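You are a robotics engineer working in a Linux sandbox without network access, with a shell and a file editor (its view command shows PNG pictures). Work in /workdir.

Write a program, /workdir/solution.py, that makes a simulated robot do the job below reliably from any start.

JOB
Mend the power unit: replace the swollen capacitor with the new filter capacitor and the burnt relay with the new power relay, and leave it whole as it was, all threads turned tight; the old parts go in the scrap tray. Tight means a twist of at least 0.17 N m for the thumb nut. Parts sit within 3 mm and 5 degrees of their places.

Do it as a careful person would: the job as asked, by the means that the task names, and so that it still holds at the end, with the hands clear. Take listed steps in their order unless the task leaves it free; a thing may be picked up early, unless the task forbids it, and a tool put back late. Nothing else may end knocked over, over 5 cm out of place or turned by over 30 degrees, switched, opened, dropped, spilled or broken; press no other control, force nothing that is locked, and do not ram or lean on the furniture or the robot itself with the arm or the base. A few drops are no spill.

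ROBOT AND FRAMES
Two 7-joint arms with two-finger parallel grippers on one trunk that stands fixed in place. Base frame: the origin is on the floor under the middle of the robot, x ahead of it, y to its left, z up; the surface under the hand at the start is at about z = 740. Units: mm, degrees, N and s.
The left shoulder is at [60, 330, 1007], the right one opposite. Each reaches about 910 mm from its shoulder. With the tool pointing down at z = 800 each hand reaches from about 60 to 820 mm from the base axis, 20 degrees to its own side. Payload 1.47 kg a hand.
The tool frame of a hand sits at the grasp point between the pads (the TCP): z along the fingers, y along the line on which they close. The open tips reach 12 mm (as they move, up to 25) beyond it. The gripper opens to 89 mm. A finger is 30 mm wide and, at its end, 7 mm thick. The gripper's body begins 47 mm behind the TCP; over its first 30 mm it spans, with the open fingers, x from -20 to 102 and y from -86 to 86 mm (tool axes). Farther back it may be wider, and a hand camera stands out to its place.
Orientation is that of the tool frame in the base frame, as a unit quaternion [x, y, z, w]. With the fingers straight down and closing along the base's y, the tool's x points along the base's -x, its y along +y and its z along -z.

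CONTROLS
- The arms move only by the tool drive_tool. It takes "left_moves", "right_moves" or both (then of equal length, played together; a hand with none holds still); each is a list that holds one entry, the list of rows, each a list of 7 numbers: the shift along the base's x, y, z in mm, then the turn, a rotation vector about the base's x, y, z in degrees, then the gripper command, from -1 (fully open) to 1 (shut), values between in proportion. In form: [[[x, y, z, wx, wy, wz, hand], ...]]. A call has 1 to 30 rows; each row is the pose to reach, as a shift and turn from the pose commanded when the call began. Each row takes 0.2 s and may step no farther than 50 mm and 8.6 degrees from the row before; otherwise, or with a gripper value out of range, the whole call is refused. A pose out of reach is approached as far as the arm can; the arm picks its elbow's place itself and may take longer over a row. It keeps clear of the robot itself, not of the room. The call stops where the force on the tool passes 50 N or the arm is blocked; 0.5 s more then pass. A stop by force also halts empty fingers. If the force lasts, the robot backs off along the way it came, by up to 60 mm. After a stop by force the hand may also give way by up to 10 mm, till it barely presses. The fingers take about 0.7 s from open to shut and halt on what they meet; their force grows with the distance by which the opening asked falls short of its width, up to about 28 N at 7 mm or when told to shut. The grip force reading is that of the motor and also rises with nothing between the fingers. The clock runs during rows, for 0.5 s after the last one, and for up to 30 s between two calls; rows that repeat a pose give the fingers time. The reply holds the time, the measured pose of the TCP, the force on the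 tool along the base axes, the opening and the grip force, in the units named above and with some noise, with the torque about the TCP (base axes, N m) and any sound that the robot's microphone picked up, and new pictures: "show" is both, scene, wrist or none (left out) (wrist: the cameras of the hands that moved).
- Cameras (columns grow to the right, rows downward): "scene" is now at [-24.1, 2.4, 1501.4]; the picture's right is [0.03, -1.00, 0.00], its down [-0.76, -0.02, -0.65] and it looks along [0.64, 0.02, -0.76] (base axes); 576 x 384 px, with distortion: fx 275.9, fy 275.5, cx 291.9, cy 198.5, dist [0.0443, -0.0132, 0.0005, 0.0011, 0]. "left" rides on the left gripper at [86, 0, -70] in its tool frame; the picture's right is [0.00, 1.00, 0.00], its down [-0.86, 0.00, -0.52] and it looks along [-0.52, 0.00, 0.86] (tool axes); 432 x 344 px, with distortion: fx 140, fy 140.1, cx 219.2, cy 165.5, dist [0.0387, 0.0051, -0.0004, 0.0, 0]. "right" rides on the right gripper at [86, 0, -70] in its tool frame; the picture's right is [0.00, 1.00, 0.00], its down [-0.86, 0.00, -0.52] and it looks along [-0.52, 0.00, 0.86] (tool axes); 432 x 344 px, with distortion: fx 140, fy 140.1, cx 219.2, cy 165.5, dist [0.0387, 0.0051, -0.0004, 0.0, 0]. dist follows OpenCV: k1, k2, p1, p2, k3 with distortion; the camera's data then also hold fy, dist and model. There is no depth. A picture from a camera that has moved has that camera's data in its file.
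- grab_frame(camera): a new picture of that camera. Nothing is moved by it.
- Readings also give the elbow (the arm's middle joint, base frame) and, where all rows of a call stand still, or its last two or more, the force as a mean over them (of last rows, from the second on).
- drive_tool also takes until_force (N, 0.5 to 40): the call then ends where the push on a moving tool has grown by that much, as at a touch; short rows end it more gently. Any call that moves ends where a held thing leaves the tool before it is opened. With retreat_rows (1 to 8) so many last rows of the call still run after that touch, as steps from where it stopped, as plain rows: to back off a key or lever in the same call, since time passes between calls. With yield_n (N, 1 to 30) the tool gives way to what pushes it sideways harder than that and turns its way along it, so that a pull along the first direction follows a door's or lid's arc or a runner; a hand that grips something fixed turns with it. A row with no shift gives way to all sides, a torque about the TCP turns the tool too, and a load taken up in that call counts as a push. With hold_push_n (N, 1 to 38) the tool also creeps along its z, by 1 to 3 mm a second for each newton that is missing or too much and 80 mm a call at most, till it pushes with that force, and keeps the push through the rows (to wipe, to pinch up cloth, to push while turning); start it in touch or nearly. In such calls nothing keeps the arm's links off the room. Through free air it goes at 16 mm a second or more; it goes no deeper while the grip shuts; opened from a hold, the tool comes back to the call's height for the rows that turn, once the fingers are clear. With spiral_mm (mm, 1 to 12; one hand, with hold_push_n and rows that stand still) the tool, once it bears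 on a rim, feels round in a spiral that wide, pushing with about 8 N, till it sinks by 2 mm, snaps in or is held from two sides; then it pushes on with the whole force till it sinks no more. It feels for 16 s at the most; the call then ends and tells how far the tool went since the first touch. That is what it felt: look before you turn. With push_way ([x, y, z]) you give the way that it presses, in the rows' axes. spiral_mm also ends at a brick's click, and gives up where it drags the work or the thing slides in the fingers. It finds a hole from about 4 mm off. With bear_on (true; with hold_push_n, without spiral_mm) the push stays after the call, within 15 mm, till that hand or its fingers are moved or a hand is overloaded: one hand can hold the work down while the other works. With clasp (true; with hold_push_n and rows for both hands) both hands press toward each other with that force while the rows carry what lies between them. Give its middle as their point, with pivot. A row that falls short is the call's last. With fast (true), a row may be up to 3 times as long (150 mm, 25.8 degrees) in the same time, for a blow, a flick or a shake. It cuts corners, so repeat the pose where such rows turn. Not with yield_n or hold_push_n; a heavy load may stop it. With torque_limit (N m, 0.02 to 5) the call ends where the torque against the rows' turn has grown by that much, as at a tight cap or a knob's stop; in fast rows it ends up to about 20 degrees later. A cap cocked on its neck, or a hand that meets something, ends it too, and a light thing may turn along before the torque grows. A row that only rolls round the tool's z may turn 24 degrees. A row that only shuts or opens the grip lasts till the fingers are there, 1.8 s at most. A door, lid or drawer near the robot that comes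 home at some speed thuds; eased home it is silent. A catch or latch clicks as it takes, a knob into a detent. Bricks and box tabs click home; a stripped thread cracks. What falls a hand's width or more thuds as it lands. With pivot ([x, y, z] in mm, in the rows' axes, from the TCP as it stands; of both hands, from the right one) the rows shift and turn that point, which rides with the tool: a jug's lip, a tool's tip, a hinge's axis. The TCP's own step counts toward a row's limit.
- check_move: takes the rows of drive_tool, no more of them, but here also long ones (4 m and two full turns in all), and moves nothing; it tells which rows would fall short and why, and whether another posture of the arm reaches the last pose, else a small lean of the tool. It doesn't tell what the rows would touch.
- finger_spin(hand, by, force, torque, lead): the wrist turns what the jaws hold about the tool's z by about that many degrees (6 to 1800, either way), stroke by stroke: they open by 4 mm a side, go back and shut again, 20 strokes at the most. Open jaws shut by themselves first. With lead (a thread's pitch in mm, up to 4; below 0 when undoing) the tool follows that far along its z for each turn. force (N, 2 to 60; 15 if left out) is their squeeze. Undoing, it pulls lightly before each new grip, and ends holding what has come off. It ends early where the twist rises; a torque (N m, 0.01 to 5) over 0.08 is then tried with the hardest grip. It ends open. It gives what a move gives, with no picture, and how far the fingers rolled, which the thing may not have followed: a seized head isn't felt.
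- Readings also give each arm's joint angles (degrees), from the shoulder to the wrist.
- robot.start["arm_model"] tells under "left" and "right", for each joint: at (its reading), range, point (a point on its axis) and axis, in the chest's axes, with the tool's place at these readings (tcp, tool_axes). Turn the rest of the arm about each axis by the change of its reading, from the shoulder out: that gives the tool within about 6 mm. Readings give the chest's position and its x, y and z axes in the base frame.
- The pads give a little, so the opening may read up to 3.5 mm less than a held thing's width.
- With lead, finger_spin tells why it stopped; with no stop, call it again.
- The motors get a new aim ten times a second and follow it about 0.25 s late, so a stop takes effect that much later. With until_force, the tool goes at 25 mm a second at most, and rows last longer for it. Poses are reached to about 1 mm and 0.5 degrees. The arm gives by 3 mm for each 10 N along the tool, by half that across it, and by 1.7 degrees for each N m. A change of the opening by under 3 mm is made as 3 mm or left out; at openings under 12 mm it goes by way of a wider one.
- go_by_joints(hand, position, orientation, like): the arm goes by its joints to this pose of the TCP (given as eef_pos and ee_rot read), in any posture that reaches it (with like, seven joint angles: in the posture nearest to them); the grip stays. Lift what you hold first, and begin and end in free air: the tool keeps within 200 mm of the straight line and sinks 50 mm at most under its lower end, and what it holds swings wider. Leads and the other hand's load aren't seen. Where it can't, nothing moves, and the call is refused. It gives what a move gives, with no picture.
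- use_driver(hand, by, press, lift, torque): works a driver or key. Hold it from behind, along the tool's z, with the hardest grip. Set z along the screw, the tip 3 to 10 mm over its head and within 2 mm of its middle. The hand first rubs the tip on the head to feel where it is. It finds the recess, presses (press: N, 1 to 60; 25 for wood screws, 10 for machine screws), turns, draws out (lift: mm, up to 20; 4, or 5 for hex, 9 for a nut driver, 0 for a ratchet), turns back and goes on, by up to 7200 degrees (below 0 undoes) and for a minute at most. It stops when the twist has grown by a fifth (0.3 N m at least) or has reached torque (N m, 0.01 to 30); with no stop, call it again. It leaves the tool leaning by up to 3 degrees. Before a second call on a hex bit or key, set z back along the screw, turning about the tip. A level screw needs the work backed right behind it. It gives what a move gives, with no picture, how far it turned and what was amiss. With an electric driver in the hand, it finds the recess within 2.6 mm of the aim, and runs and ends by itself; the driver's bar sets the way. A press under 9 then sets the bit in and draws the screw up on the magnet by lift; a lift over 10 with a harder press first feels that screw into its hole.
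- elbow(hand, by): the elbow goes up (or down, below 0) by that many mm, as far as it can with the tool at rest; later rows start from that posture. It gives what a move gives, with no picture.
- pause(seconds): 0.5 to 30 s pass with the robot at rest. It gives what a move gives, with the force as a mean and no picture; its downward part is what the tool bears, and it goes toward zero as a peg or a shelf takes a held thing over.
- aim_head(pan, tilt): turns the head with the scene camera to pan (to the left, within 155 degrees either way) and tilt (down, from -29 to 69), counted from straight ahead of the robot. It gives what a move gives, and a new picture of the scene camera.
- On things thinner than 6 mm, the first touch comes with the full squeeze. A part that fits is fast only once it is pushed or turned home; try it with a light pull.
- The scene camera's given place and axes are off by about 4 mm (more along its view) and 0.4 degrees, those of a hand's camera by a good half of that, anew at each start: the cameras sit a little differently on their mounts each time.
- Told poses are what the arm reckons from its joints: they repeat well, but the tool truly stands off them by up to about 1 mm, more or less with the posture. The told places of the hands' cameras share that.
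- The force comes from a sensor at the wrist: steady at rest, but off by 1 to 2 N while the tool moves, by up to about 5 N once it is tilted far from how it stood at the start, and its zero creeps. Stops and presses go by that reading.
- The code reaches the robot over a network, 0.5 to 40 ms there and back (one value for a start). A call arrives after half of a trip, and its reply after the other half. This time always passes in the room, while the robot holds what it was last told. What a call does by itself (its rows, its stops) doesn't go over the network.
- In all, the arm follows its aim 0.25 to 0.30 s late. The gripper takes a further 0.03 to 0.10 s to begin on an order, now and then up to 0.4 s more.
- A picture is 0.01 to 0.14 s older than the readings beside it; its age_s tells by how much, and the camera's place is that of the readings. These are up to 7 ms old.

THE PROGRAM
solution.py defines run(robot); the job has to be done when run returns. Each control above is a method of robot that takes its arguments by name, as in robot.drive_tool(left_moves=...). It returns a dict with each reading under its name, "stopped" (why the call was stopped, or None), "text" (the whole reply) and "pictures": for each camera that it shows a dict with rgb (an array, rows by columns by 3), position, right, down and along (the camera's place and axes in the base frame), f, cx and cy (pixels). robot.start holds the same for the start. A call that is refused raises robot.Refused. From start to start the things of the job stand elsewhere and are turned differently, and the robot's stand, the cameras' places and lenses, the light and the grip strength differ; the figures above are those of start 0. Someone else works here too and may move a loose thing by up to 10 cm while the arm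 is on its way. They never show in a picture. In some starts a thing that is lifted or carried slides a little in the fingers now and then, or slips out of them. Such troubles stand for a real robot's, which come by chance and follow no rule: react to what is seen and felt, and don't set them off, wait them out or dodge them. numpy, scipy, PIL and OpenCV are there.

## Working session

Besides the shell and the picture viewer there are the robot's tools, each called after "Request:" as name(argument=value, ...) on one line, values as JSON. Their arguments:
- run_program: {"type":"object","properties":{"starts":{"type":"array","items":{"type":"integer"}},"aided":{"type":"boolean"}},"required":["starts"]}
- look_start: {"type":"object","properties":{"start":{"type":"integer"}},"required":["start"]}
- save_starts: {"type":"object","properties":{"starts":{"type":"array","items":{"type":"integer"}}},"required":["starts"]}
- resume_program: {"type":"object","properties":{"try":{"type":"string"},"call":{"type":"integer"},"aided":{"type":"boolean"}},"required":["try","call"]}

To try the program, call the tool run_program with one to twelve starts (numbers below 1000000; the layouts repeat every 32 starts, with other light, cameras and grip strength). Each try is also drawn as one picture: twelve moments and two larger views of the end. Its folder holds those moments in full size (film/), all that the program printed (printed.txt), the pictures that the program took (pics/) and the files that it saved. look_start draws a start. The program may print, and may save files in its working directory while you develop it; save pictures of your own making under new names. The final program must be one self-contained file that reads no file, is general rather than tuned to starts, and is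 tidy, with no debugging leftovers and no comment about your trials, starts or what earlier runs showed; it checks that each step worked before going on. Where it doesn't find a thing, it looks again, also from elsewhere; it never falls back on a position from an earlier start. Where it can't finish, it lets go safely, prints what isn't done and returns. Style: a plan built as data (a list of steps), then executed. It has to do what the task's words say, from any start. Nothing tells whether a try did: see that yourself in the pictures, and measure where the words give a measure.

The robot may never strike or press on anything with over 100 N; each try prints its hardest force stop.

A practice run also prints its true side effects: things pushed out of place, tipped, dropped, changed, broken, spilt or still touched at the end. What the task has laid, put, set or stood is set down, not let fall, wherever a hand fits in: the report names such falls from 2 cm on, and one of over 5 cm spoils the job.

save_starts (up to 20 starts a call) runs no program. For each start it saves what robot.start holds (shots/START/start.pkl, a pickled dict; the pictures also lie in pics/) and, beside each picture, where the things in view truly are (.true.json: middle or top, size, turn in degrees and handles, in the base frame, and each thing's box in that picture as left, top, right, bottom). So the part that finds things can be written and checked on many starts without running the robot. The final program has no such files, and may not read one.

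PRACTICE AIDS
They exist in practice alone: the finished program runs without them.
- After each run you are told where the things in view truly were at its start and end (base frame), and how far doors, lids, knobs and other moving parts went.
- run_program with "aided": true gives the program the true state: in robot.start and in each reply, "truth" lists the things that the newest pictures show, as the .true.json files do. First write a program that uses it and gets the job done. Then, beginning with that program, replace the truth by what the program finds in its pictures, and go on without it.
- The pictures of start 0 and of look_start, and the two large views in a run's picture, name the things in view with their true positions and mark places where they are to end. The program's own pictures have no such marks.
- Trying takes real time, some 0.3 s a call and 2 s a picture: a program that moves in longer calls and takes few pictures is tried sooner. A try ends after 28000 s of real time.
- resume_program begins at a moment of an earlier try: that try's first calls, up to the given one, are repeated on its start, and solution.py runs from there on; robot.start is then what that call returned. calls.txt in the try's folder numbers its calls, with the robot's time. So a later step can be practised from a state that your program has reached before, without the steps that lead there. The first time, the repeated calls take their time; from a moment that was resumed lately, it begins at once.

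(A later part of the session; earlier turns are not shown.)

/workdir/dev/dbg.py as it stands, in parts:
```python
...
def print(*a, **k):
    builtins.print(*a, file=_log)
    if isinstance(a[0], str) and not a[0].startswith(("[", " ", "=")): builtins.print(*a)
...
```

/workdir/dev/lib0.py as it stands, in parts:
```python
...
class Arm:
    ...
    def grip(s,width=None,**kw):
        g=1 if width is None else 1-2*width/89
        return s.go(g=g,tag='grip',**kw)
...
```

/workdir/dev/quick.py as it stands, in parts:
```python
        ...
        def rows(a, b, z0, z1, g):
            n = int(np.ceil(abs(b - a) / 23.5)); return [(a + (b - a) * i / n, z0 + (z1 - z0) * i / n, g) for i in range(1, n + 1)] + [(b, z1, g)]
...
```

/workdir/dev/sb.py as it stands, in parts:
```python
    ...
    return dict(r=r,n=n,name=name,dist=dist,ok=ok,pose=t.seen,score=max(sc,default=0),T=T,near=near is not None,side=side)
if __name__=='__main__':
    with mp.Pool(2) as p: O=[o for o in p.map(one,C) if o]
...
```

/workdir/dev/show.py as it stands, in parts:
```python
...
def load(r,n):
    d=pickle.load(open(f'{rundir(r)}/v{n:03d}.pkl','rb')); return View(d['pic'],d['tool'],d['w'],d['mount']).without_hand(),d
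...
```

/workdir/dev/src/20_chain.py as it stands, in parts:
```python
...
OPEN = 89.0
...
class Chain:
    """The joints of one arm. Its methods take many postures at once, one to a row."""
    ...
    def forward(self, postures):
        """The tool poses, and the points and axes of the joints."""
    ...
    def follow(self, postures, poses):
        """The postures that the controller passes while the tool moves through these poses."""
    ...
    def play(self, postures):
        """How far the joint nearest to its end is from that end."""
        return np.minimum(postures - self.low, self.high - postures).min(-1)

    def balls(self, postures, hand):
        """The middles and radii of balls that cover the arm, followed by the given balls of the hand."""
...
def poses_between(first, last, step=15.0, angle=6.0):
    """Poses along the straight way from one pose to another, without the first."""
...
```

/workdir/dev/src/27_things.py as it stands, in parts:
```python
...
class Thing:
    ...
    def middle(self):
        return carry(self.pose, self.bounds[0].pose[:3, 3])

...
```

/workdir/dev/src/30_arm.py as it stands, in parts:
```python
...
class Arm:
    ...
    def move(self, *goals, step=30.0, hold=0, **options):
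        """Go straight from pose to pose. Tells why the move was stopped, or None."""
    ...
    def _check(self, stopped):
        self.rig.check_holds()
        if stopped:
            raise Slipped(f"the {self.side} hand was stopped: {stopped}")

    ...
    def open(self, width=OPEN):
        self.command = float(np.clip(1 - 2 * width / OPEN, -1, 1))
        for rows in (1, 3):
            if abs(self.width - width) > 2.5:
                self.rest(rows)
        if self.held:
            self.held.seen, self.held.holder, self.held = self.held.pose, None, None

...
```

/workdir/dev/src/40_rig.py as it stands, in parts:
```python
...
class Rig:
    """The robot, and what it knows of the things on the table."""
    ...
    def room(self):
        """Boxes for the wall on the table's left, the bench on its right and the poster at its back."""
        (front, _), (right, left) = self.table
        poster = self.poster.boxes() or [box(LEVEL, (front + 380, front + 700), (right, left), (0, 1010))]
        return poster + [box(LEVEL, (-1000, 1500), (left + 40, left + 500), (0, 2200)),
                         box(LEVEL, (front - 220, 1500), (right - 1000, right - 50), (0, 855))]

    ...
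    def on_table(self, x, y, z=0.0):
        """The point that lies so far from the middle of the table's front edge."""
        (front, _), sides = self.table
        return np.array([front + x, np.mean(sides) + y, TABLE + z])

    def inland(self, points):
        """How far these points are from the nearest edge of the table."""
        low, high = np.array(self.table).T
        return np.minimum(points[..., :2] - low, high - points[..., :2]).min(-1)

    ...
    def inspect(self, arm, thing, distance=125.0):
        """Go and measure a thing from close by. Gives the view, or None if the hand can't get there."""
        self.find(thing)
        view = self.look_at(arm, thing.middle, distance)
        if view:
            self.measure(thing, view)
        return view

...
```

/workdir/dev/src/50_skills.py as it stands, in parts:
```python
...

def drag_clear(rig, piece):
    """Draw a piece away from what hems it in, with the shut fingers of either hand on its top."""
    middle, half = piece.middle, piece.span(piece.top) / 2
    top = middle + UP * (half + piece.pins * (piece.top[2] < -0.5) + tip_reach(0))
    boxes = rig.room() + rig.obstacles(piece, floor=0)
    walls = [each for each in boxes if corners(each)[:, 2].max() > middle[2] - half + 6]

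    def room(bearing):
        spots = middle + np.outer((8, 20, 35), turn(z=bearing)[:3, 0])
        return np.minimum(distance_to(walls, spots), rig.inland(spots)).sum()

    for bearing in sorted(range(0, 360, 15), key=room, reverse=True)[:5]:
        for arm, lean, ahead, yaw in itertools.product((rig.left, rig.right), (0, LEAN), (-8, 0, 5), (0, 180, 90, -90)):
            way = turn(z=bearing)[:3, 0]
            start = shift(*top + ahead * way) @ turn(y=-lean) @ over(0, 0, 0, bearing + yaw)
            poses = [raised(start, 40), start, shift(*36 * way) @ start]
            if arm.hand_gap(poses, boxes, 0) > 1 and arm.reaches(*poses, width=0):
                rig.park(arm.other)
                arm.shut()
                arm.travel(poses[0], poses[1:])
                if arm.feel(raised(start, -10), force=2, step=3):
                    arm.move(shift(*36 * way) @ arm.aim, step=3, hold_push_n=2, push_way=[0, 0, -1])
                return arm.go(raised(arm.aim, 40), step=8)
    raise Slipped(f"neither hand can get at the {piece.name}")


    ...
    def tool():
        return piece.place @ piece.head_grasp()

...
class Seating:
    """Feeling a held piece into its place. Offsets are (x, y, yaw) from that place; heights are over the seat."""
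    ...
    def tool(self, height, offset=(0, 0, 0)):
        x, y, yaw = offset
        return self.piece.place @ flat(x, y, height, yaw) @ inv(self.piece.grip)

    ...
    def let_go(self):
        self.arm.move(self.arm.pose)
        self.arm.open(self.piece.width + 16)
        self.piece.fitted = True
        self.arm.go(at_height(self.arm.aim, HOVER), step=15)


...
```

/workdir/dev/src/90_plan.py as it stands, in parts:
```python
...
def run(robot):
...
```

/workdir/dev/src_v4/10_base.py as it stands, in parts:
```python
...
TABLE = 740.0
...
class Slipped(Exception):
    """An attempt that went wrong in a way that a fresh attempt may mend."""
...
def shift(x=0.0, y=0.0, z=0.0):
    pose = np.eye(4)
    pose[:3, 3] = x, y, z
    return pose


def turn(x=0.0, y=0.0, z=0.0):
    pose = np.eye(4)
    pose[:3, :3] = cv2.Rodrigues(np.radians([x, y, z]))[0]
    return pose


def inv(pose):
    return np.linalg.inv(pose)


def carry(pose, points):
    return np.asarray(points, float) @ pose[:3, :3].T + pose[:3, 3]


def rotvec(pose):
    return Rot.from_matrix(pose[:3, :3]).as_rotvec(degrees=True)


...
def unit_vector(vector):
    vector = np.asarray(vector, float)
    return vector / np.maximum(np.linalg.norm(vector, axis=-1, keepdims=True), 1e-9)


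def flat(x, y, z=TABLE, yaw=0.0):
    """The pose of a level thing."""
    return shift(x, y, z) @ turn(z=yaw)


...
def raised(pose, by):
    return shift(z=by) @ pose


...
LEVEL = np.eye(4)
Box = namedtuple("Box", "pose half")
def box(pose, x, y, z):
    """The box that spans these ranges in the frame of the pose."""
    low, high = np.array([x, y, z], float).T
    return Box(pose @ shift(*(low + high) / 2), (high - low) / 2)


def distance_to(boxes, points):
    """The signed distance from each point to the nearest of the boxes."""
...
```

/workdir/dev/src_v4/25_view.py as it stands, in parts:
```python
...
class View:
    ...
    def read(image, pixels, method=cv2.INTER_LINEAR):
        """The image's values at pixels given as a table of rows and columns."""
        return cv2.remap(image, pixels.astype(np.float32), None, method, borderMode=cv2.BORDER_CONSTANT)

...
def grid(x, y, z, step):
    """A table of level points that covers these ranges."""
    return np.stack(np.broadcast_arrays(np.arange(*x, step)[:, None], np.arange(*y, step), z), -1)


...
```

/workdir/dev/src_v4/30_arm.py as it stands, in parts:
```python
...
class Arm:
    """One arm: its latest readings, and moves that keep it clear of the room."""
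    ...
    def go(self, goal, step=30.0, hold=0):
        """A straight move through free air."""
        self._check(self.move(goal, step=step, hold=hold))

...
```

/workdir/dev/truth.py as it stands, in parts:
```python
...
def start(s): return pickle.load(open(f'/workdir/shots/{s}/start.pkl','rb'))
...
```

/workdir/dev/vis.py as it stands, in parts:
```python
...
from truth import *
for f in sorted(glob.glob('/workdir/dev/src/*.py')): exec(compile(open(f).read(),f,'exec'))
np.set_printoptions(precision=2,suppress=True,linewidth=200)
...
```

```bash
cd /workdir; cat dev/src/90_plan.py; cat dev/build.sh dev/dbg.py dev/quick.py dev/resume.py dev/parts.py dev/lg.sh
```

```text
# ---------------------------------------------------------------- the steps of the job

def survey(rig):
    """Find the table, then the unit and all that stands round it."""
    arms = (rig.left, rig.right)
    if not rig.table:
        rig.table = find_table([arm.view_of(rig.robot.start["pictures"][arm.side]) for arm in arms])
    for nudge in (shift(z=-40), shift(x=60), shift(x=-120)):
        if not rig.table:
            rig.right.go(nudge @ rig.right.aim)
            rig.table = find_table([arm.look() for arm in arms])
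    if not rig.table:
        raise Failed("the table is nowhere to be seen")
    needed = [thing for thing in rig.things if not thing.fitted]
    for views in rig.overviews():
        for thing in needed:
            if thing.pose is None and (thing is rig.unit or rig.unit.pose is not None):
                rig.spot(thing, views)
        if all(thing.pose is not None for thing in needed if thing is not rig.poster):
            return
    raise Failed("not to be seen: " + ", ".join(thing.name for thing in needed if thing.pose is None))


def take_off(rig, arm, piece):
    """Take the nut or the guard off the unit, and stand it on the table."""
    rig.find(piece)
    if piece.holder or distance_to(rig.unit.boxes(), corners(piece.boxes()[0])).min() < 15:
        fetch(rig, arm, piece)
        lay_aside(rig, arm, *(((95, -45), (0, 180)) if piece.is_round else ((85, -150), (0, -45, -90, 45))))


def pull(rig, arm, part):
    """Pull an old part from its socket."""
    if part.fitted:
        take_out(rig, arm, part)


def tray_has_gained(rig, arm):
    """Look into the tray, and tell whether there is more scrap in it than at the last look."""
    view, points = rig.inspect(arm, rig.tray, 150), grid((-60, 61), (-45, 46), 18, 3)
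    if not view:
        raise Slipped("the scrap tray is out of reach")
    scrap = points[view.shows("brown", carry(rig.tray.pose, points)) > 0.3]
    if len(scrap) < len(rig.scrap) + 30:
        return False
    rig.scrap = scrap
    return True


def spot_in_tray(rig, arm):
    """The pose in which the held part would rest in the tray, as far from other scrap as the hand has room."""
    part, tray, boxes = arm.held, rig.tray.pose, rig.room() + rig.obstacles(floor=-5)
    spots = grid((-40, 41), (-20, 21), 0, 10).reshape(-1, 3)
    room = np.linalg.norm(spots[:, None, :2] - rig.scrap[:, :2], axis=-1)
    room = np.sort(np.c_[room, np.full((len(spots), 4), 45)], 1)[:, 3]
    along = wrap(heading(tray[:3, 0]) - heading(-arm.pose[:3, 0]), 180)
    for spot in spots[np.argsort(0.2 * np.linalg.norm(spots, axis=1) - room)]:
        for yaw in (along, wrap(along + 90, 180)):
            pose = part.resting(*carry(tray, spot)[:2], TABLE + TRAY_FLOOR, yaw)
            way = [raised(pose, up) @ inv(part.grip) for up in (70, 0)]
            if arm.hand_gap(way, boxes, part.width + 16) > -2 and arm.reaches(*way):
                return pose
    raise Slipped("there is no free spot in the scrap tray")


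def discard(rig, arm, part):
    """Set an old part down on a free spot in the tray."""
    if part.pose is None and tray_has_gained(rig, arm):
        return
    fetch(rig, arm, part)
    approach(rig, arm, rig.tray, lambda: spot_in_tray(rig, arm) @ inv(part.grip), 30)
    set_down(rig, arm, spot_in_tray(rig, arm))
    part.seen = None
    if not tray_has_gained(rig, arm):
        raise Slipped(f"the {part.name} isn't in the scrap tray")


def renew(rig, arm, part):
    """Plug a new part into its socket."""
    fetch(rig, arm.other, part)
    if part.holder is not arm:
        hand_over(rig, part)
    plug(rig, part)


def put_back(rig, arm, guard):
    """Put the guard back over the parts."""
    fetch(rig, arm, guard)
    cover(rig, guard)


def screw_on(rig, arm, nut):
    """Start the nut on its stud and turn it tight."""
    fetch(rig, arm, nut)
    nut.grip = nut.grip @ turn(z=heading(nut.grip[1, :3]) - 90)
    thread_on_stud(Seating(rig, nut), 2.2)
    centred = nut.pose @ nut.head_grasp()
    nut.holder, nut.fitted, arm.held = None, True, None
    if np.linalg.norm((centred - arm.pose)[:2, 3]) > 2:
        arm.open(nut.width + 10)
        arm.go(centred, step=5)
    tighten(arm, nut)
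    arm.go(at_height(arm.aim, HOVER), step=15)


def stand_clear(rig):
    for arm in (rig.right, rig.left):
        rig.park(arm)


# The steps after a vital one can't be taken unless it has worked.
Step = namedtuple("Step", "what action hand piece vital", defaults=[None, None, True])
PLAN = [
    Step("find the unit, the tray and the new parts", survey),
    Step("take the thumb nut off", take_off, "left", "thumb nut"),
    Step("take the guard off", take_off, "left", "guard"),
    Step("pull the swollen capacitor", pull, "right", "swollen capacitor"),
    Step("put the swollen capacitor in the scrap tray", discard, "right", "swollen capacitor", vital=False),
    Step("plug in the filter capacitor", renew, "right", "filter capacitor"),
    Step("pull the burnt relay", pull, "right", "burnt relay"),
    Step("put the burnt relay in the scrap tray", discard, "right", "burnt relay", vital=False),
    Step("plug in the power relay", renew, "right", "power relay"),
    Step("put the guard back", put_back, "left", "guard"),
    Step("screw the thumb nut tight", screw_on, "left", "thumb nut"),
    Step("take the hands clear", stand_clear),
]
ATTEMPTS = 6


def carry_out(rig, step):
    """Do a step. Each attempt goes on from what the one before has left."""
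    arguments = (getattr(rig, step.hand), rig.pieces[step.piece]) if step.piece else ()
    for _ in range(ATTEMPTS):
        try:
            return step.action(rig, *arguments)
        except Slipped as trouble:
            print(f"{step.what}: {trouble}")
            for arm in (rig.right, rig.left):
                withdraw(arm)
    raise Failed(f"{ATTEMPTS} attempts went wrong")


def let_go_safely(rig):
    """Set down whatever the hands hold, on a free spot or else right where they are, and take them away."""
    for arm, last_resort in itertools.product((rig.right, rig.left), (False, False, True)):
        try:
            withdraw(arm)
            if arm.held and last_resort:
                arm.feel(at_height(arm.aim, TABLE), force=3)
                arm.open(arm.width + 16)
                withdraw(arm)
            elif arm.held:
                lay_aside(rig, arm)
            rig.park(arm)
        except (Slipped, Failed) as trouble:
            print(f"clearing the {arm.side} hand: {trouble}")


def run(robot):
    rig, undone = Rig(robot), list(PLAN)
    for step in PLAN:
        try:
            carry_out(rig, step)
            undone.remove(step)
        except Failed as trouble:
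            print(f"Can't {step.what}: {trouble}.")
            if rig.table:
                let_go_safely(rig)
            if step.vital:
                break
    print("Not done: " + "; ".join(step.what for step in undone) if undone else "The power unit is mended.")
#!/bin/bash
cd /workdir; cat dev/src/*.py "$@" > solution.py; python3 -c "import ast;ast.parse(open('solution.py').read())"


# ================= DEV LOGGING =================
import pickle, time, traceback, sys, builtins
_log = open("log.txt", "w", buffering=1)
def print(*a, **k):
    builtins.print(*a, file=_log)
    if isinstance(a[0], str) and not a[0].startswith(("[", " ", "=")): builtins.print(*a)
np.set_printoptions(precision=1, suppress=True, linewidth=200)
_D = dict(n=0, calls=0, truth={}, fits=[])
_NAMES = {"guard": "vented guard"}
def _t(rig): return "[%d %.0fs]" % (_D["calls"], rig.reply["time_s"])
_call = Rig.call
def _call2(s, name, **kw):
    try: r = _call(s, name, **kw); _D["calls"] += 1
    except s.robot.Refused as e:
        print(_t(s), "REFUSED", name, e, getattr(s, kw.get("hand", "left")).joints, {k: np.array(v) for k, v in kw.items() if k != "hand"}); raise
    a = s.left if kw.get("hand") == "left" or "left_moves" in kw else s.right
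    if "path" in _D and a.held: _D["path"].append(a.held.middle)
    ex = {k: v for k, v in s.reply.items() if 'joints allow' not in k and not k.startswith(('left_', 'right_', 'hardest', 'stops so', 'chest', 'head', 'time', 'text', 'pictures', 'truth', 'stopped', 'arm_model'))}
    if ex or (r and 'force on the tool changed' not in r and 'torque grew' not in r): print(_t(s), name, str(ex)[:150], str(r)[:110], 'z %.1f w %.1f' % (a.pose[2, 3], a.width))
    return r
Rig.call = _call2
def _slim(rig): return {k: v for k, v in rig.reply.items() if k not in ("pictures", "text")}
def _state(rig):
    return dict(reply=_slim(rig), table=rig.table, scrap=rig.scrap, taken=[tuple(b) for b in rig.taken], calls=_D["calls"],
                things={t.name: (t.seen, t.fitted, t.holder and t.holder.side, getattr(t, "grip", None)) for t in rig.things},
                more={t.name: {k: getattr(t, k, None) for k in ("recalled", "fell", "purpose", "up")} for t in rig.things},
                arms={a.side: (a.aim, a.command, a.mounts) for a in (rig.left, rig.right)}, overview=[getattr(v, "raw", None) for v in rig.overview], n=_D["n"], start=_D["start"])
_wd = withdraw
def withdraw(arm):
    if arm.side == "right": pickle.dump(_state(arm.rig), open("trouble%03d.pkl" % _D["calls"], "wb"))
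    _wd(arm)
def _look(s):
    s.rest(1)
    rep = s.rig.robot.grab_frame(camera=s.side); _D["calls"] += 1
    _D["truth"] = {t['name']: t for t in rep.get('truth', [])}; _D["n"] += 1
    n = len(s.mounts); v = s.view_of(rep["pictures"][s.side]); v.n = _D["n"]; v.raw = (rep["pictures"][s.side], v.tool, v.width, inv(v.tool) @ v.pose)
    if len(s.mounts) > n: print("   mount", s.side, (inv(NOMINAL_MOUNT) @ s.mounts[-1][0])[:3, 3], "%.2f" % s.mounts[-1][1])
    pickle.dump(dict(reply=_slim(s.rig), pic=rep["pictures"][s.side], truth=_D["truth"], tool=s.pose, w=s.width, side=s.side, mount=inv(v.tool) @ v.pose, table=s.rig.table, call=_D["calls"],
                     state={t.name: (t.pose, t.fitted, t.holder and t.holder.side) for t in s.rig.things}, other=s.other.pose, full=dict(_state(s.rig), overview=None)), open("v%03d.pkl" % v.n, "wb"))
    return v
Arm.look = _look
def _err(thing, pose, axes=LEVEL):
    t = _D["truth"].get(_NAMES.get(thing.name, thing.name))
    if pose is None: return "none"
    c = carry(pose, (0, 0, (thing.length - thing.pins) / 2) if isinstance(thing, Piece) else (0, 0, 45 if 'unit' in thing.name else 11))
    lies = abs(pose[2, 2]) < 0.7
    yaw = heading(-pose[:3, 2]) if lies else heading(pose[:3, 0]) - 90 * ('tray' not in thing.name)
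    out = "at %s yaw %.1f tilt %.0f" % (c, yaw, np.degrees(np.arccos(np.clip(pose[2, 2], -1, 1))))
    if t: out += " ERR %s yaw %.1f (tilt %s)" % ((c - t['centre']) @ axes[:3, :3], wrap(yaw - t['yaw']), t['tilt'])
    return out
_settle = Rig._settle
def _settle2(s, thing, pose, views, *a, **k):
    r = _settle(s, thing, pose, views, *a, **k); _D["fits"].append(round(float(r[1]), 2)); return r
Rig._settle = _settle2
_spot = Rig.spot
def _spot2(s, thing, views, *a, **k):
    _D["fits"] = []; t = time.process_time(); r = _spot(s, thing, views, *a, **k)
    print(_t(s), "v%d" % getattr(views[-1], 'n', 0), "spot", thing.name, _err(thing, thing.seen), sorted(_D["fits"])[::-1][:3], "%.1fs" % (time.process_time() - t))
    pickle.dump((thing.name, thing.seen), open("f%03d_%s.pkl" % (getattr(views[-1], 'n', 0), thing.name[:7].replace(' ', '_')), "wb")); return r
Rig.spot = _spot2
_held = Rig.held_pose
def _held2(s, piece, *views):
    r = _held(s, piece, *views); ax = piece.holder.pose; view = views[-1]
    print(_t(s), "v%d" % view.n, "held", piece.name, "moved", (carry(r, piece.shape.middle) - carry(piece.pose, piece.shape.middle)) @ ax[:3, :3], rotvec(r @ inv(piece.pose)) @ ax[:3, :3], "ERR" + _err(piece, r, ax).partition("ERR")[2])
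    pickle.dump((piece.name, r), open("f%03d_%s.pkl" % (view.n, piece.name[:7].replace(' ', '_')), "wb")); return r
Rig.held_pose = _held2
_rk = read_key
def read_key(rig, part, views):
    g = part.grip; r = _rk(rig, part, views); print("   key", r, "%.1f" % rotvec(inv(g) @ part.grip)[2]); return r
def _srep(s, what):
    p = inv(s.piece.place) @ s.piece.pose; t = [t for t in s.arm.rig.reply.get("truth", []) if t["name"] == _NAMES.get(s.piece.name, s.piece.name)]
    print("  ", _t(s.arm.rig), what, "xyh", p[:3, 3], "rot", rotvec(p), "F", s.arm.force - s.zero, "T", np.round(1000 * (s.arm.torque - s.slack)), t and (t[0]["centre"], t[0]["yaw"], t[0]["tilt"]))
_tc = Seating.touch
def _tc2(s, o):
    r = _tc(s, o); _srep(s, "touch %s" % np.array(o, float)); return r
Seating.touch = _tc2
_sw = Seating.sweep
def _sw2(s, o):
    r = _sw(s, o); _srep(s, "sweep %s -> %s" % (o, r and round(r, 1))); return r
Seating.sweep = _sw2
_tn = Seating.turned
def _tn2(s, by):
    if sys._getframe(1).f_code.co_name == "plug": _srep(s, "push")
    return _tn(s, by)
Seating.turned = _tn2
_rs = Rig.refine_by_sockets
def _rs2(s, v):
    u = s.unit.pose; _rs(s, v); print("   sockets", (s.unit.pose - u)[:3, 3])
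Rig.refine_by_sockets = _rs2
_lg = Seating.let_go
def _lg2(s):
    _srep(s, "let go"); _lg(s)
Seating.let_go = _lg2
_shut = Arm.shut
def _shut2(s):
    r = _shut(s); print(_t(s.rig), "shut", s.side, r, "grip", s._reading("gripper_force"), s.force); return r
Arm.shut = _shut2
_co = carry_out
def carry_out(rig, step):
    pickle.dump(_state(rig), open("step%02d.pkl" % PLAN.index(step), "wb"))
    t = time.time(); print("==", step.what, _t(rig)); _co(rig, step); print("   real %.0fs" % (time.time() - t))
_tv = Arm.travel
def _tv2(s, *a, **k):
    _D["path"] = []; c = _D["calls"]
    try: _tv(s, *a, **k)
    finally:
        P = np.array(_D.pop("path"))
        if len(P) and _D["calls"] - c > 1: print("   carried in", _D["calls"] - c, "calls: least x over edge %.0f, top %.0f" % (P[:, 0].min() - s.rig.table[0][0], P[:, 2].max() - TABLE))
Arm.travel = _tv2
_pu = pick_up
def pick_up(rig, arm, piece, purposes):
    _pu(rig, arm, piece, purposes); print("   pick", arm.side, piece.holder and (piece.purpose, rotvec(inv(arm.aim) @ FINGERS_DOWN)))
_fl = Arm.feel
def _fl2(s, *a, **k):
    r = _fl(s, *a, **k)
    if sys._getframe(1).f_code.co_name != "touch" and r: print("   feel", sys._getframe(1).f_code.co_name, "short %.1f" % r)
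    return r
Arm.feel = _fl2
_ms = Rig.measure
def _ms2(s, thing, view):
    r = _ms(s, thing, view)
    if getattr(thing, "close_views", None): print("   traced", _err(thing, thing.seen))
    return r
Rig.measure = _ms2
_mv = Arm.move
def _mv2(s, *g, **k):
    t0 = s.torque; r = _mv(s, *g, **k)
    if "torque_limit" in k and "hold_push_n" not in k: print("   tight test", r and r[:60], t0 * 1000, s.torque * 1000)
    return r
Arm.move = _mv2
_thg = tray_has_gained
def tray_has_gained(rig, arm):
    n = len(rig.scrap); r = _thg(rig, arm); print("   tray", n, len(rig.scrap), r); return r
_run = run
def run(robot):
    _D["start"] = {k: v for k, v in robot.start.items() if k != "pictures"}
    try: _run(robot)
    except Exception: print(traceback.format_exc())

_spin = Arm.spin
def _spin2(s, **o):
    if o["by"] < 0 and not _D.get("spun"):
        _D["spun"] = 1; w = s.width; op = 1 - 2 * 34 / OPEN; k = s.side + "_moves"
        room = s.rig.reply[s.side + " joints allow a turn about the tool's z of"]; lo, hi = max(min(room) + 20, -156), min(max(room) - 20, 156)
        print("   room", room)
        def rows(a, b, z0, z1, g):
            n = int(np.ceil(abs(b - a) / 23.5)); return [(a + (b - a) * i / n, z0 + (z1 - z0) * i / n, g) for i in range(1, n + 1)] + [(b, z1, g)]
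        def play(rs, a0, z0):
            r = s.rig.call("drive_tool", **{k: [[[0, 0, z - z0, 0, 0, float(wrap(-(a - a0))), g] for a, z, g in rs]]})
            if r: print("   quick stop", r)
        play([(0, 0, op)] + rows(0, hi, 0, 0, op), 0, 0); z = 0; n = int(1700 // (hi - lo))
        for i in range(n):
            dz = (hi - lo) / 360
            play([(hi, z, 1)] + rows(hi, lo, z, z + dz, 1), hi, z); z += dz
            play([(lo, z, op)] + rows(lo, hi if i < n - 1 else 0, z, z, op), lo, z)
        s.aim = s.pose; s.command = op
    return _spin(s, **o)
Arm.spin = _spin2
def tighten(arm, nut):
    arm.spin(by=150, lead=1)

def resumed(robot, path):
    st = pickle.load(open("/workdir/runs/" + path, "rb"))
    if "full" in st: st = st["full"]
    _D.update(start=st["start"], calls=st["calls"], n=st["n"])
    class Stub: start = st["start"]
    g = Rig(Stub); g.robot, g.reply = robot, st["reply"]
    g.table = st['table']; g.scrap = st['scrap']; g.taken = [Box(*b) for b in st['taken']]
    for t in g.things:
        t.seen, t.fitted, h, t.grip = st['things'][t.name]
        t.__dict__.update(st.get("more", {}).get(t.name, dict(purpose="use")))
        if h: t.holder = getattr(g, h); t.holder.held = t
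    for a in (g.left, g.right): a.aim, a.command, a.mounts = st['arms'][a.side]
    for raw in st["overview"] or []:
        v = View(*raw).without_hand(); v.raw = raw; g.overview.append(v)
    return g
def truth(rig, name, what=""):
    t = [t for t in rig.reply.get("truth", []) if t["name"] == name]
    print("   T", _t(rig), what, t and (t[0]["centre"], t[0]["yaw"], t[0]["tilt"]), "L", rig.left.force, rig.left.width, "R", rig.right.force, rig.right.width)
def go_on(robot, path, first, last=None):
    g = resumed(robot, path)
    global Rig
    PLAN_ALL = list(PLAN)
    for step in PLAN_ALL[first:last]:
        try: carry_out(g, step)
        except Failed as trouble:
            print(f"Can't {step.what}: {trouble}."); break
def roll_of(rig, part, what=""):
    t = [t for t in rig.reply.get("truth", []) if t["name"] == part.name]
    if not t: return print("   no truth", what)
    t = t[0]; P = part.pose; rs = np.arange(-40, 40, .2); h = np.array([heading(-(P @ turn(z=r))[:3, 1]) for r in rs]); k = np.abs(wrap(h - t["yaw"])).argmin()
    print("   R", _t(rig), what, "roll %.1f" % rs[k], "tilt %.1f/%d" % (np.degrees(np.arccos(np.clip(P[2, 2], -1, 1))), t["tilt"]), (t["centre"] - carry(P, (0, 0, (part.length - part.pins) / 2))) @ P[:3, :3], "g", P[2, :3], "w", part.holder.width)

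def try_part(rig, arm, part):
    fetch(rig, arm.other, part)
    if part.holder is not arm: hand_over(rig, part)
    view = hover(rig, arm, lambda: shift(x=-25, z=45) @ part.place @ inv(part.grip)); rig.regrip(arm, view); roll_of(rig, part)
    view_tray(rig, arm)
    set_down(rig, arm, part.resting(*carry(rig.tray.pose, (30 if part.is_round else -30, 0, 0))[:2], TABLE + TRAY_FLOOR, 0)); part.seen = None
PLAN[1:] = [Step("cap", try_part, "right", "filter capacitor", False), Step("relay", try_part, "right", "power relay", False)]
#!/bin/bash
# usage: lg.sh RUN [extra grep -v pattern]
for r in /workdir/runs/$1*; do echo "#### $r"; grep -v "mount\| push \|real \|${2:-zzzz}" $r/log.txt | sed 's/filter capacitor/cap/; s/power //; s/the commanded pose.*one//; s/ (tilt \([0-9]*\))/ t\1/; s/  */ /g' | cut -c1-190; done
```

```bash
cd /workdir; python3 - <<'E'
import pickle, json, numpy as np
np.set_printoptions(precision=1, suppress=True, linewidth=200)
L=pickle.load(open('dev/layouts.pkl','rb'))
print(sorted({k[1] for k in L}))
for k in L:
    if k[0]==3: print(k, L[k] if not hasattr(L[k],'shape') else L[k][:3].ravel())
import glob
print(glob.glob('shots/3/*'), glob.glob('shots/3/pics/*'))
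t=json.load(open(glob.glob('shots/3/pics/*scene.true.json')[0]))
print(json.dumps(t)[:2500])
s=pickle.load(open('shots/3/start.pkl','rb')); print([k for k in s])
E
cat dev/fake.py dev/sub.py; cat dev/x2.py | head -40
```

```text
['cap', 'poster', 'relay', 'tray', 'unit']
(3, 'unit') [  1.   -0.   -0.  662.4   0.    1.    0.   80.7   0.   -0.    1.  740. ]
(3, 'tray') [  -0.9   -0.5   -0.   613.1    0.5   -0.9    0.  -162.4   -0.     0.     1.   740. ]
(3, 'poster') [  1.   -0.    0.  867.3   0.    1.   -0.  104.1  -0.    0.    1.  740. ]
(3, 'cap') [ -0.7  -0.    0.7 650.4   0.7  -0.    0.7 339.5   0.    1.    0.  755. ]
(3, 'relay') [  0.7   0.   -0.8 789.6  -0.8   0.   -0.7 229.4   0.    1.    0.  753. ]
['shots/3/start.pkl', 'shots/3/pics'] ['shots/3/pics/000_scene.png', 'shots/3/pics/000_left.json', 'shots/3/pics/000_left.png', 'shots/3/pics/000_scene.json', 'shots/3/pics/000_scene.true.json', 'shots/3/pics/000_right.true.json', 'shots/3/pics/000_right.png', 'shots/3/pics/000_left.true.json', 'shots/3/pics/000_right.json']
{"time_s": 0.0, "things": [{"name": "vented guard", "centre": [665.0, 32.0, 795.0], "size": [56.0, 116.0, 56.0], "yaw": -90.0, "tilt": 0, "foot_top_z": [767.0, 823.0], "box": [263, 228, 282, 267]}, {"name": "filter capacitor", "centre": [662.0, 349.0, 755.0], "size": [30.0, 30.0, 44.0], "yaw": -135.0, "tilt": 90, "foot_top_z": [740.0, 770.0], "box": [168, 252, 183, 265]}, {"name": "power relay", "centre": [782.0, 218.0, 753.0], "size": [26.0, 26.0, 38.0], "yaw": -53.0, "tilt": 90, "foot_top_z": [740.0, 766.0], "box": [216, 227, 228, 239]}, {"name": "thumb nut", "centre": [665.0, 32.0, 829.0], "size": [22.0, 22.0, 13.0], "yaw": -90.0, "tilt": 0, "foot_top_z": [823.0, 836.0], "box": [269, 236, 276, 243]}, {"name": "psu scrap", "top": [616.0, -162.0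, 744.0], "size": [124.0, 94.0], "yaw": -27.0}, {"name": "spares holder", "centre": [553.0, 280.0, 747.0], "size": [72.0, 124.0, 15.0], "yaw": -83.0, "tilt": 0, "foot_top_z": [740.0, 755.0], "box": [175, 271, 205, 310]}, {"name": "scrap tray", "centre": [616.0, -162.0, 751.0], "size": [130.0, 100.0, 22.0], "yaw": -27.0, "tilt": 0, "foot_top_z": [740.0, 762.0], "box": [312, 247, 354, 288]}, {"name": "power unit", "centre": [665.0, 80.0, 785.0], "size": [190.0, 134.0, 90.0], "yaw": -90.0, "tilt": 0, "foot_top_z": [740.0, 830.0], "box": [227, 238, 288, 276]}]}
['stopped', 'text', 'time_s', 'left_eef_pos', 'left_ee_rot', 'left_force', 'left_ft_torque', 'left_width', 'left_gripper_force', 'left_joint angles', 'left_elbow', 'right_eef_pos', 'right_ee_rot', 'right_force', 'right_ft_torque', 'right_width', 'right_gripper_force', 'right_joint angles', 'right_elbow', 'chest position', 'chest axes', 'head pan, tilt', 'pictures', 'arm_model']
from show import *
class FR:
    class Refused(Exception): pass
def rig_at(r,n,s):
    v,d=load(r,n); R=FR(); R.start=dict(start(s%32)); g=Rig(R); g.table=d['table']
    for t in g.things:
        pose,fitted,holder=d['state'][t.name]; t.seen=pose; t.fitted=fitted
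        if holder: a=getattr(g,holder); t.holder=a; a.held=t; t.grip=inv(d['tool'] if holder==d['side'] else d['other'])@pose
    if 'reply' in d: g.reply=d['reply']; g.left.aim=g.left.pose; g.right.aim=g.right.pose
    for a in (g.left,g.right): a.mounts=[(d['mount'],1)]*6
    return g,v,d
def why(arm,*poses,width=None):
    f=arm.chain.postures(poses[0],arm.joints); way=[p for a,b in zip(poses,poses[1:]) for p in poses_between(a,b,25,10)]
    P=arm.chain.follow(f,[poses[0]]+way); room=arm.rig.room(); hand=arm.balls(width)
    for q in P[::4]:
        m,r=arm.chain.balls(q,hand); r=r+arm.LINK_MARGIN*(np.arange(len(r))<10); G=np.array([(distance_to([b],m)-r).min(0) for b in room]); k=np.unravel_index(G.argmin(),G.shape)
        print(np.round(q[-1]),'play %.0f gap %.0f box %d ball %d'%(arm.chain.play(q).min(),G.min(),k[0],k[1]))
def restore(g,st):
    g.table=st['table']; g.scrap=st['scrap']; g.taken=[Box(*b) for b in st['taken']]
    for t in g.things:
        t.seen,t.fitted,h,t.grip=st['things'][t.name]
        if h: t.holder=getattr(g,h); t.holder.held=t
    for a in(g.left,g.right): a.aim,a.command,a.mounts=st['arms'][a.side]
def rig_from(r,name):
    st=pickle.load(open(f'{rundir(r)}/{name}.pkl','rb')); s=int(rundir(r).split('start')[-1]); R=FR(); R.start=dict(start(s%32)); g=Rig(R); g.reply=st['reply']; restore(g,st)
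    g.overview=[load(r,n)[0] for n in st['overview']]; return g
def sub(p,*pairs):
    p='/workdir/dev/'+(p if p=='dbg.py' else 'src/'+p); s=open(p).read()
    for a,b in pairs:
        assert s.count(a)==1,(s.count(a),a)
        s=s.replace(a,b)
    open(p,'w').write(s)
def between(p,a,b,new):
    p='/workdir/dev/'+(p if p=='dbg.py' else 'src/'+p); s=open(p).read(); i=s.index(a); j=s.index(b,i) if b else len(s)
    open(p,'w').write(s[:i]+new+s[j:])

def drop_series(rig, arm, part):
    for h, dip in _SERIES[part.is_round]:
        try:
            fetch(rig, arm, part)
            level = turn(x=180) @ aligning(-part.grip[:3, 2], (1, 0, 0))
            level = shift(*-carry(level @ part.grip, part.bounds[0].pose[:3, 3])) @ level
            tool = shift(*rig.on_table(105, -20, h + 20)) @ turn(z=90) @ turn(y=dip) @ level
            arm.travel(raised(tool, 60), [tool]); arm.go(tool); before = part.middle
        except Slipped as t:
            print("   slipped", t); withdraw(arm); continue
        arm.command = -0.3; rig.call("drive_tool", left_moves=[[[0, 0, 0, 0, 0, 0, -0.3]] * 12]); heard = rig.reply.get("heard")
        rig.right.look(); t = _D["truth"].get(part.name)
        print("   DROP", part.name, h, dip, heard, t and (np.array(t["centre"]) - before, t["tilt"]))
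        try: rig.check_holds()
        except Slipped: withdraw(arm)
_SERIES = {True: [(10, 0), (25, 20), (25, 0), (50, 30), (50, 10), (100, 20)], False: [(25, 20), (50, 30), (50, 10), (100, 20), (140, 20)]}
PLAN[1:] = [Step("cap", drop_series, "left", "filter capacitor", False), Step("relay", drop_series, "left", "power relay", False)]
```

```bash
cd /workdir; cat > dev/sim.py <<'E'
"""Offline kinematic sim: vision = truth, contacts stubbed. usage: sim.py starts [drop chance] [seed] [v]"""
import os; os.environ["OMP_NUM_THREADS"]=os.environ["OPENBLAS_NUM_THREADS"]="1"
import sys, glob, pickle, json, time, traceback
exec(compile("".join(open(f).read() for f in sorted(glob.glob('/workdir/dev/src/*.py'))), "sol", "exec"))
open('/tmp/sol_sim.py','w').write("".join(open(f).read() for f in sorted(glob.glob('/workdir/dev/src/*.py'))))
np.set_printoptions(precision=0, suppress=True, linewidth=200)
LAY=pickle.load(open('/workdir/dev/layouts.pkl','rb'))
V=False
class Dummy:
    def __init__(s,sim,tool): s.sim,s.tool=sim,tool
    def shows(s,name,pts):
        pts=np.array(pts,float); pts[...,2]=TABLE+3
        return np.where(distance_to(s.sim.holder,pts)>3,1.0,-1.0)
class Sim:
    class Refused(Exception): pass
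    def __init__(s,n,chance,seed):
        s.start=pickle.load(open(f'/workdir/shots/{n}/start.pkl','rb')); s.n=n; s.chance=chance; s.rnd=np.random.default_rng([n,seed])
        s.ch={a:Chain(s.start,a) for a in("left","right")}; s.q={a:np.array(s.start[a+"_joint angles"]) for a in s.ch}; s.w={a:88.7 for a in s.ch}
        s.t=0; s.calls=0; s.events=[]; s.hits={}; s.carry=[]; s.where=""
        T={t['name']:t for f in glob.glob(f'/workdir/shots/{n}/pics/*.true.json') for t in json.load(open(f))['things']}
        h=T.get('spares holder'); s.holder=[box(flat(*h['centre'][:2],yaw=h['yaw']),(-36,36),(-62,62),(0,5))] if h else []
        u=T['power unit']['centre']; tr=T['scrap tray']
        s.world={"power unit":flat(*u[:2]),"scrap tray":flat(*tr['centre'][:2],yaw=tr['yaw']),"poster":LAY[n,'poster'],"filter capacitor":LAY[n,'cap'],"power relay":LAY[n,'relay']}
        s.intray=set(); s.counted=set(); s.lost=set()
        for a in s.ch:
            p=shift(*s.start[a+"_eef_pos"]); p[:3,:3]=Rot.from_quat(s.start[a+"_ee_rot"]).as_matrix()
            s.q[a]=s.ch[a].follow(s.q[a],[p]*3)[0,-1]
    def reply(s,stopped=None):
        r=dict(stopped=stopped,time_s=s.t); s.calls+=1
        for a in s.ch:
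            p=s.ch[a].forward(s.q[a])[0][0]
            r.update({a+"_eef_pos":p[:3,3],a+"_ee_rot":Rot.from_matrix(p[:3,:3]).as_quat(),a+"_joint angles":s.q[a],a+"_width":s.w[a],a+"_force":np.zeros(3),a+"_ft_torque":np.zeros(3),a+"_gripper_force":0})
        return r
    def true(s,t): return t.pose if t.holder or t.fitted else s.world.get(t.name)
    def passed(s,a,path):
        arm=getattr(s.rig,a); g=s.rig
        if not g.table: return
        hand=arm.balls(); m,r=arm.chain.balls(path,hand)
        B={"table":[box(LEVEL,*g.table,(600,TABLE))],"room":g.room()[1:],"holder":s.holder}
        for t in g.things:
            p=s.true(t)
            if p is not None and not t.holder and t.name not in s.intray|s.lost: B[t.name]=[Box(p@b,h) for b,h in t.bounds]
        fr=sys._getframe(); names=[]
        while fr: names.append(fr.f_code.co_name); fr=fr.f_back
        if "travel" in names or "withdraw" in names:
            for k,b in B.items():
                gap=(distance_to(b,m)-r).min()
                if gap<1: key=(s.where,a,k,"travel" if "travel" in names else "withdraw"); s.hits[key]=min(s.hits.get(key,9),round(gap))
        if arm.held and len(path)>1:
            tools=arm.chain.forward(path)[0]; mid=(tools@arm.held.grip@arm.held.bounds[0].pose)[:,:3,3]
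            d=np.linalg.norm(np.diff(mid,axis=0),axis=1)
            s.carry+=[(arm.held.name,x,p[2]-TABLE,g.inland(p)) for x,p in zip(d,mid[1:])]
            if "travel" in names and s.rnd.random()<s.chance*d.sum()/300 and not s.dropped.get(a):
                s.drop(a,arm.held,mid[s.rnd.choice(len(d),p=d/d.sum())+1])
    dropped={}
    def drop(s,a,piece,mid):
        g=s.rig; high=max(mid[2]-TABLE-piece.width/2,3); s.w[a]=0
        others=[Box(s.true(t)@b,h) for t in g.things if t is not piece and not t.holder and s.true(t) is not None and t.name not in s.intray|s.lost for b,h in t.bounds]
        way=turn(z=s.rnd.uniform(0,360))[:3,0]*high*(0.3 if piece.name=="guard" else 0.9)*s.rnd.exponential()
        rest=piece.rests[s.rnd.choice(len(piece.rests),p=[.15,.2,.65] if piece.pins else [.45,.35,.2] if piece.is_round else [.7,.05,.15,.1])]
        if piece.pins and abs(rest[2,2])<.5: rest=rest@turn(z=s.rnd.uniform(0,360) if piece.is_round else 90*s.rnd.integers(4))
        pose=turn(z=s.rnd.uniform(0,360))@rest; pose=shift(*-carry(pose,piece.bounds[0].pose[:3,3])[:2])@pose
        pts=np.array(list(itertools.product(*[np.linspace(-h,h,5) for h in piece.bounds[0].half])))
        if piece.is_round: pts[:,:2]*=np.minimum(1,piece.width/2/np.maximum(np.linalg.norm(pts[:,:2],axis=1,keepdims=True),1e-6))
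        pts=carry(pose@piece.bounds[0].pose,pts)
        def free(xy): return distance_to(others,pts+(*xy,TABLE)).min()>0
        xy=mid[:2].copy()
        while not free(xy): xy+=unit_vector(xy-g.unit.middle[:2]+s.rnd.normal(size=2))*2
        for _ in range(int(np.linalg.norm(way)/2)):
            if free(xy+2*unit_vector(way[:2])): xy+=2*unit_vector(way[:2])
        s.world[piece.name]=shift(*xy,TABLE)@pose
        if g.inland(xy)<0: s.lost.add(piece.name)
        s.events.append(f"DROP {piece.name} h{high:.0f} -> rel {xy-g.unit.middle[:2]} up {rest[2,:3]}"+" FLOOR"*(piece.name in s.lost))
        if V: print("   ",s.events[-1])
    def drive_tool(s,left_moves=None,right_moves=None,**o):
        a="left" if left_moves else "right"; rows=np.array((left_moves or right_moves)[0]); arm=getattr(s.rig,a); aim=arm.aim; poses=[]
        st=np.diff(np.vstack([np.zeros(7),rows]),axis=0)
        assert len(rows)<=30 and np.linalg.norm(st[:,:3],axis=1).max()<50, "row too long"
        for r in rows:
            p=turn(*r[3:6])@aim; p[:3,3]=aim[:3,3]+r[:3]; poses.append(p)
        for p,q in zip([aim]+poses,poses): assert np.linalg.norm(rotvec(q@inv(p)))<8.6,"turn too long"
        path=s.ch[a].follow(s.q[a],poses)[0]; s.t+=0.2*len(rows)+0.5
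        if s.ch[a].play(path).min()<=0:
            s.events.append(f"REACH {s.where} {a}"); return s.reply("out of reach")
        s.passed(a,np.vstack([s.q[a],path])); s.q[a]=path[-1]; w=(1-rows[-1,6])*OPEN/2
        if w<1:
            if s.w[a]>1 or not arm.held:
                tip=carry(poses[-1],(0,0,12)); w=0
                for t in s.rig.pieces.values():
                    p=s.true(t)
                    if p is not None and t.name not in s.intray|s.lost and (t is arm.held or (not arm.held and distance_to([Box(p@t.bounds[0].pose,t.bounds[0].half)],tip)<16 and not(t.fitted and t.name=="guard" and s.rig.pieces["thumb nut"].fitted))): w=t.width
            else: w=0
        s.w[a]=w
        return s.reply()
    def go_by_joints(s,hand,position,orientation,like):
        p=shift(*position); p[:3,:3]=Rot.from_quat(orientation).as_matrix()
        q=s.ch[hand].follow(np.array(like),[p]*3)[0,-1]
        if s.ch[hand].play(q)<=0: raise s.Refused()
        s.t+=1+np.abs(q-s.q[hand]).max()/40; s.passed(hand,np.linspace(s.q[hand],q,6)); s.q[hand]=q; return s.reply()
    def finger_spin(s,hand,**o): s.t+=60; return s.reply("come off twist")
def _look(a): a.rig.robot.t+=1; a.rig.robot.calls+=2; a.rig.robot.looks+=1; return Dummy(a.rig.robot,a.pose)
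Arm.look=_look
def _spot(g,t,views,near=None):
    s=g.robot
    if t.pose is not None: t.recalled=t.pose
    t.seen=None if t.name in s.intray|s.lost else s.world.get(t.name)
    return t.seen is not None
Rig.spot=_spot; trace=lambda shape,pose,*a,**k:pose; Rig.refine_by_sockets=lambda g,v:None
def read_key(g,part,views):
    if len(views)==1 and (not part.is_round or g.robot.rnd.random()<.6): return False
    part.grip=part.grip@turn(z=g.robot.rnd.uniform(0,360) if part.is_round else 90*g.robot.rnd.integers(4)); return True
_open=Arm.open
def _open2(a,*x):
    p=a.held; _open(a,*x); s=a.rig.robot
    if p:
        s.world[p.name]=p.seen
        if p.pins and not p.is_new and distance_to([box(s.world["scrap tray"],(-65,65),(-50,50),(0,60))],p.middle)<0: s.intray.add(p.name)
Arm.open=_open2
def _feel(a,goal,force=4,step=5):
    n=sys._getframe(1).f_code.co_name; left={"set_down":16,"drag_clear":10}.get(n,0)
    a._check(a.move(raised(goal,left),step=step)); return left
Arm.feel=_feel
_dc=drag_clear
def drag_clear(g,piece):
    s=g.robot; s.events.append("drag "+piece.name); mv=Arm.move
    def mv2(a,*goals,**o):
        if "hold_push_n" in o: s.world[piece.name]=shift(*(goals[-1]-a.aim)[:2,3]*.8)@s.world[piece.name]
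        return mv(a,*goals,**o)
    Arm.move=mv2
    try: _dc(g,piece)
    finally: Arm.move=mv
def tray_has_gained(g,arm):
    s=g.robot
    if not g.inspect(arm,g.tray,150): raise Slipped("the scrap tray is out of reach")
    new=s.intray-s.counted; s.counted|=new
    for n in new: g.scrap=np.vstack([g.scrap,carry(inv(g.tray.pose),s.world[n][:3,3])+grid((-14,15),(-14,15),0,3).reshape(-1,3)])
    return bool(new)
def plug(g,part):
    se=Seating(g,part); a=part.holder
    for o in((0,0,-20),(0,0,20),(0,0,0)): a.go(se.tool(8,o))
    a.go(se.tool(0)); se.let_go()
def cover(g,guard):
    se=Seating(g,guard); guard.holder.go(se.tool(0)); se.let_go()
def thread_on_stud(se,step): se.arm.go(se.tool(5))
def tighten(arm,nut): arm.open(nut.width+16)
_la=lay_aside
def lay_aside(g,arm,*a,**k):
    p=arm.held; _la(g,arm,*a,**k)
    if V or not a: g.robot.events.append(f"laid {p.name[:9]}:{p.purpose} {p.middle[:2]-g.unit.middle[:2]}")
_op=offering_pose
def offering_pose(g,part):
    t=_op(g,part); m=carry(t@part.grip,part.bounds[0].pose[:3,3]); g.robot.events.append(f"offer {m-g.on_table(0,0)}"); return t
_co=carry_out
def carry_out(g,step):
    s=g.robot; s.where=step.what[:22]; t=time.process_time()
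    try: _co(g,step)
    finally:
        if V: print("==",step.what,s.calls,"%.0fs cpu %.1f"%(s.t,time.process_time()-t))
_init=Rig.__init__
def _init2(g,robot): robot.rig=g; _init(g,robot)
Rig.__init__=_init2
_rt=Arm._route
def _rt2(a,*x):
    r=_rt(a,*x)
    if r and a.held: a.rig.robot.events.append(f"HIGHROUTE {a.rig.robot.where} {a.side}")
    return r
Arm._route=_rt2
def one(n,chance=0,seed=0):
    s=Sim(n,chance,seed); s.looks=0; t=time.process_time()
    print(f"--- start {n} seed {seed}")
    try: run(s)
    except Exception: print(traceback.format_exc()[-900:])
    C=np.array([c[1:] for c in s.carry]); risk=C[:,0]@np.exp(-C[:,2]/np.maximum(C[:,1]-12,3)/1.0)/300 if len(C) else 0
    print(f"   calls {s.calls} looks {s.looks} t {s.t:.0f} cpu {time.process_time()-t:.0f} carried {C[:,0].sum():.0f} mean h {C[:,0]@C[:,1]/C[:,0].sum():.0f} max h {C[:,1].max():.0f} least inland {C[:,2].min():.0f} risk {risk:.2f}")
    print("  ","; ".join(s.events)); 
    if s.hits: print("   HITS",s.hits)
    return s
if __name__=="__main__":
    V="v" in sys.argv; args=[a for a in sys.argv[1:] if a!="v"]
    for n in eval(args[0]): one(n,*(eval(a) for a in args[1:])); sys.stdout.flush()
E
timeout 500 python3 dev/sim.py "[0]" v
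```

```text
--- start 0 seed 0
== find the unit, the tray and the new parts 9 15s cpu 0.3
== take the thumb nut off 29 105s cpu 0.8
== take the guard off 52 138s cpu 5.5
== pull the swollen capacitor 71 164s cpu 0.1
== put the swollen capacitor in the scrap tray 83 179s cpu 1.1
plug in the filter capacitor: the left hand was stopped: out of reach
plug in the filter capacitor: the left hand was stopped: out of reach
plug in the filter capacitor: the left hand was stopped: out of reach
plug in the filter capacitor: the left hand was stopped: out of reach
plug in the filter capacitor: the left hand was stopped: out of reach
plug in the filter capacitor: the left hand was stopped: out of reach
== plug in the filter capacitor 104 211s cpu 0.4
Can't plug in the filter capacitor: 6 attempts went wrong.
Not done: plug in the filter capacitor; pull the burnt relay; put the burnt relay in the scrap tray; plug in the power relay; put the guard back; screw the thumb nut tight; take the hands clear
   calls 110 looks 7 t 216 cpu 8 carried 1096 mean h 67 max h 129 least inland 55 risk 0.19
   laid thumb nut:use [-140.  -70.]; laid guard:use [-170. -175.]; REACH plug in the filter cap left; REACH plug in the filter cap left; REACH plug in the filter cap left; REACH plug in the filter cap left; REACH plug in the filter cap left; REACH plug in the filter cap left
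   HITS {('find the unit, the tra', 'left', 'room', 'travel'): -1}
```

```bash
cd /workdir; cat > /tmp/a.py <<'E'
import sys; sys.path.insert(0,'/workdir/dev'); import sim; from sim import *
o=Sim.drive_tool
def d(s,**k):
    r=o(s,**k)
    if r['stopped']: traceback.print_stack(limit=6); print(s.q['left'],np.array(k['left_moves'])[0], s.rig.left.aim, s.rig.left.pose); sys.exit()
    return r
Sim.drive_tool=d
one(0)
E
python3 /tmp/a.py
```

```text
--- start 0 seed 0
[-64. -53.  48. 125.  36.  95. 154.] [[  31.   10.  -20.    0.    0.    0.   -1.]
 [  61.   19.  -40.    0.    0.    0.   -1.]
 [  92.   29.  -60.    0.    0.    0.   -1.]
 [ 123.   38.  -80.    0.    0.    0.   -1.]
 [ 154.   48. -100.    0.    0.    0.   -1.]
 [ 184.   58. -120.    0.    0.    0.   -1.]
 [ 215.   67. -140.    0.    0.    0.   -1.]
 [ 246.   77. -160.    0.    0.    0.   -1.]
 [ 277.   86. -180.    0.    0.    0.   -1.]] [[  -1.    0.    0.  390.]
 [   0.    1.    0.  262.]
 [  -0.    0.   -1. 1060.]
 [   0.    0.    0.    1.]] [[  -1.    0.    0.  390.]
 [   0.    1.    0.  263.]
 [  -0.    0.   -1. 1060.]
 [   0.    0.    0.    1.]]  File "sol", line 1390, in inspect
  File "sol", line 1352, in look_at
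  File "sol", line 1148, in travel
  File "sol", line 949, in move
  File "sol", line 1205, in call
  File "/tmp/a.py", line 5, in d
    if r['stopped']: traceback.print_stack(limit=6); print(s.q['left'],np.array(k['left_moves'])[0], s.rig.left.aim, s.rig.left.pose); sys.exit()
```

```bash
cd /workdir; python3 - <<'E'
s=open('dev/sim.py').read()
s=s.replace("""        path=s.ch[a].follow(s.q[a],poses)[0];""","""        path=s.ch[a].follow(s.q[a],[x for p,q in zip([aim]+poses,poses) for x in poses_between(p,q,12,4)])[0];""")
open('dev/sim.py','w').write(s)
E
timeout 500 python3 dev/sim.py "[0]" v
```

```text
--- start 0 seed 0
== find the unit, the tray and the new parts 9 15s cpu 0.4
== take the thumb nut off 29 105s cpu 0.6
== take the guard off 52 138s cpu 5.2
== pull the swollen capacitor 71 164s cpu 0.1
== put the swollen capacitor in the scrap tray 83 179s cpu 0.9
== plug in the filter capacitor 144 261s cpu 3.6
== pull the burnt relay 155 271s cpu 0.1
== put the burnt relay in the scrap tray 167 285s cpu 0.8
== plug in the power relay 227 365s cpu 3.8
== put the guard back 262 422s cpu 16.9
== screw the thumb nut tight 282 442s cpu 0.7
== take the hands clear 288 456s cpu 0.0
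The power unit is mended.
   calls 288 looks 31 t 456 cpu 33 carried 3371 mean h 67 max h 161 least inland 55 risk 0.66
   laid thumb nut:use [-140.  -70.]; laid guard:use [-170. -175.]; offer [120. -30.  75.]; offer [120. -30.  75.]; HIGHROUTE put the guard back left
   HITS {('find the unit, the tra', 'left', 'room', 'travel'): -1}
```

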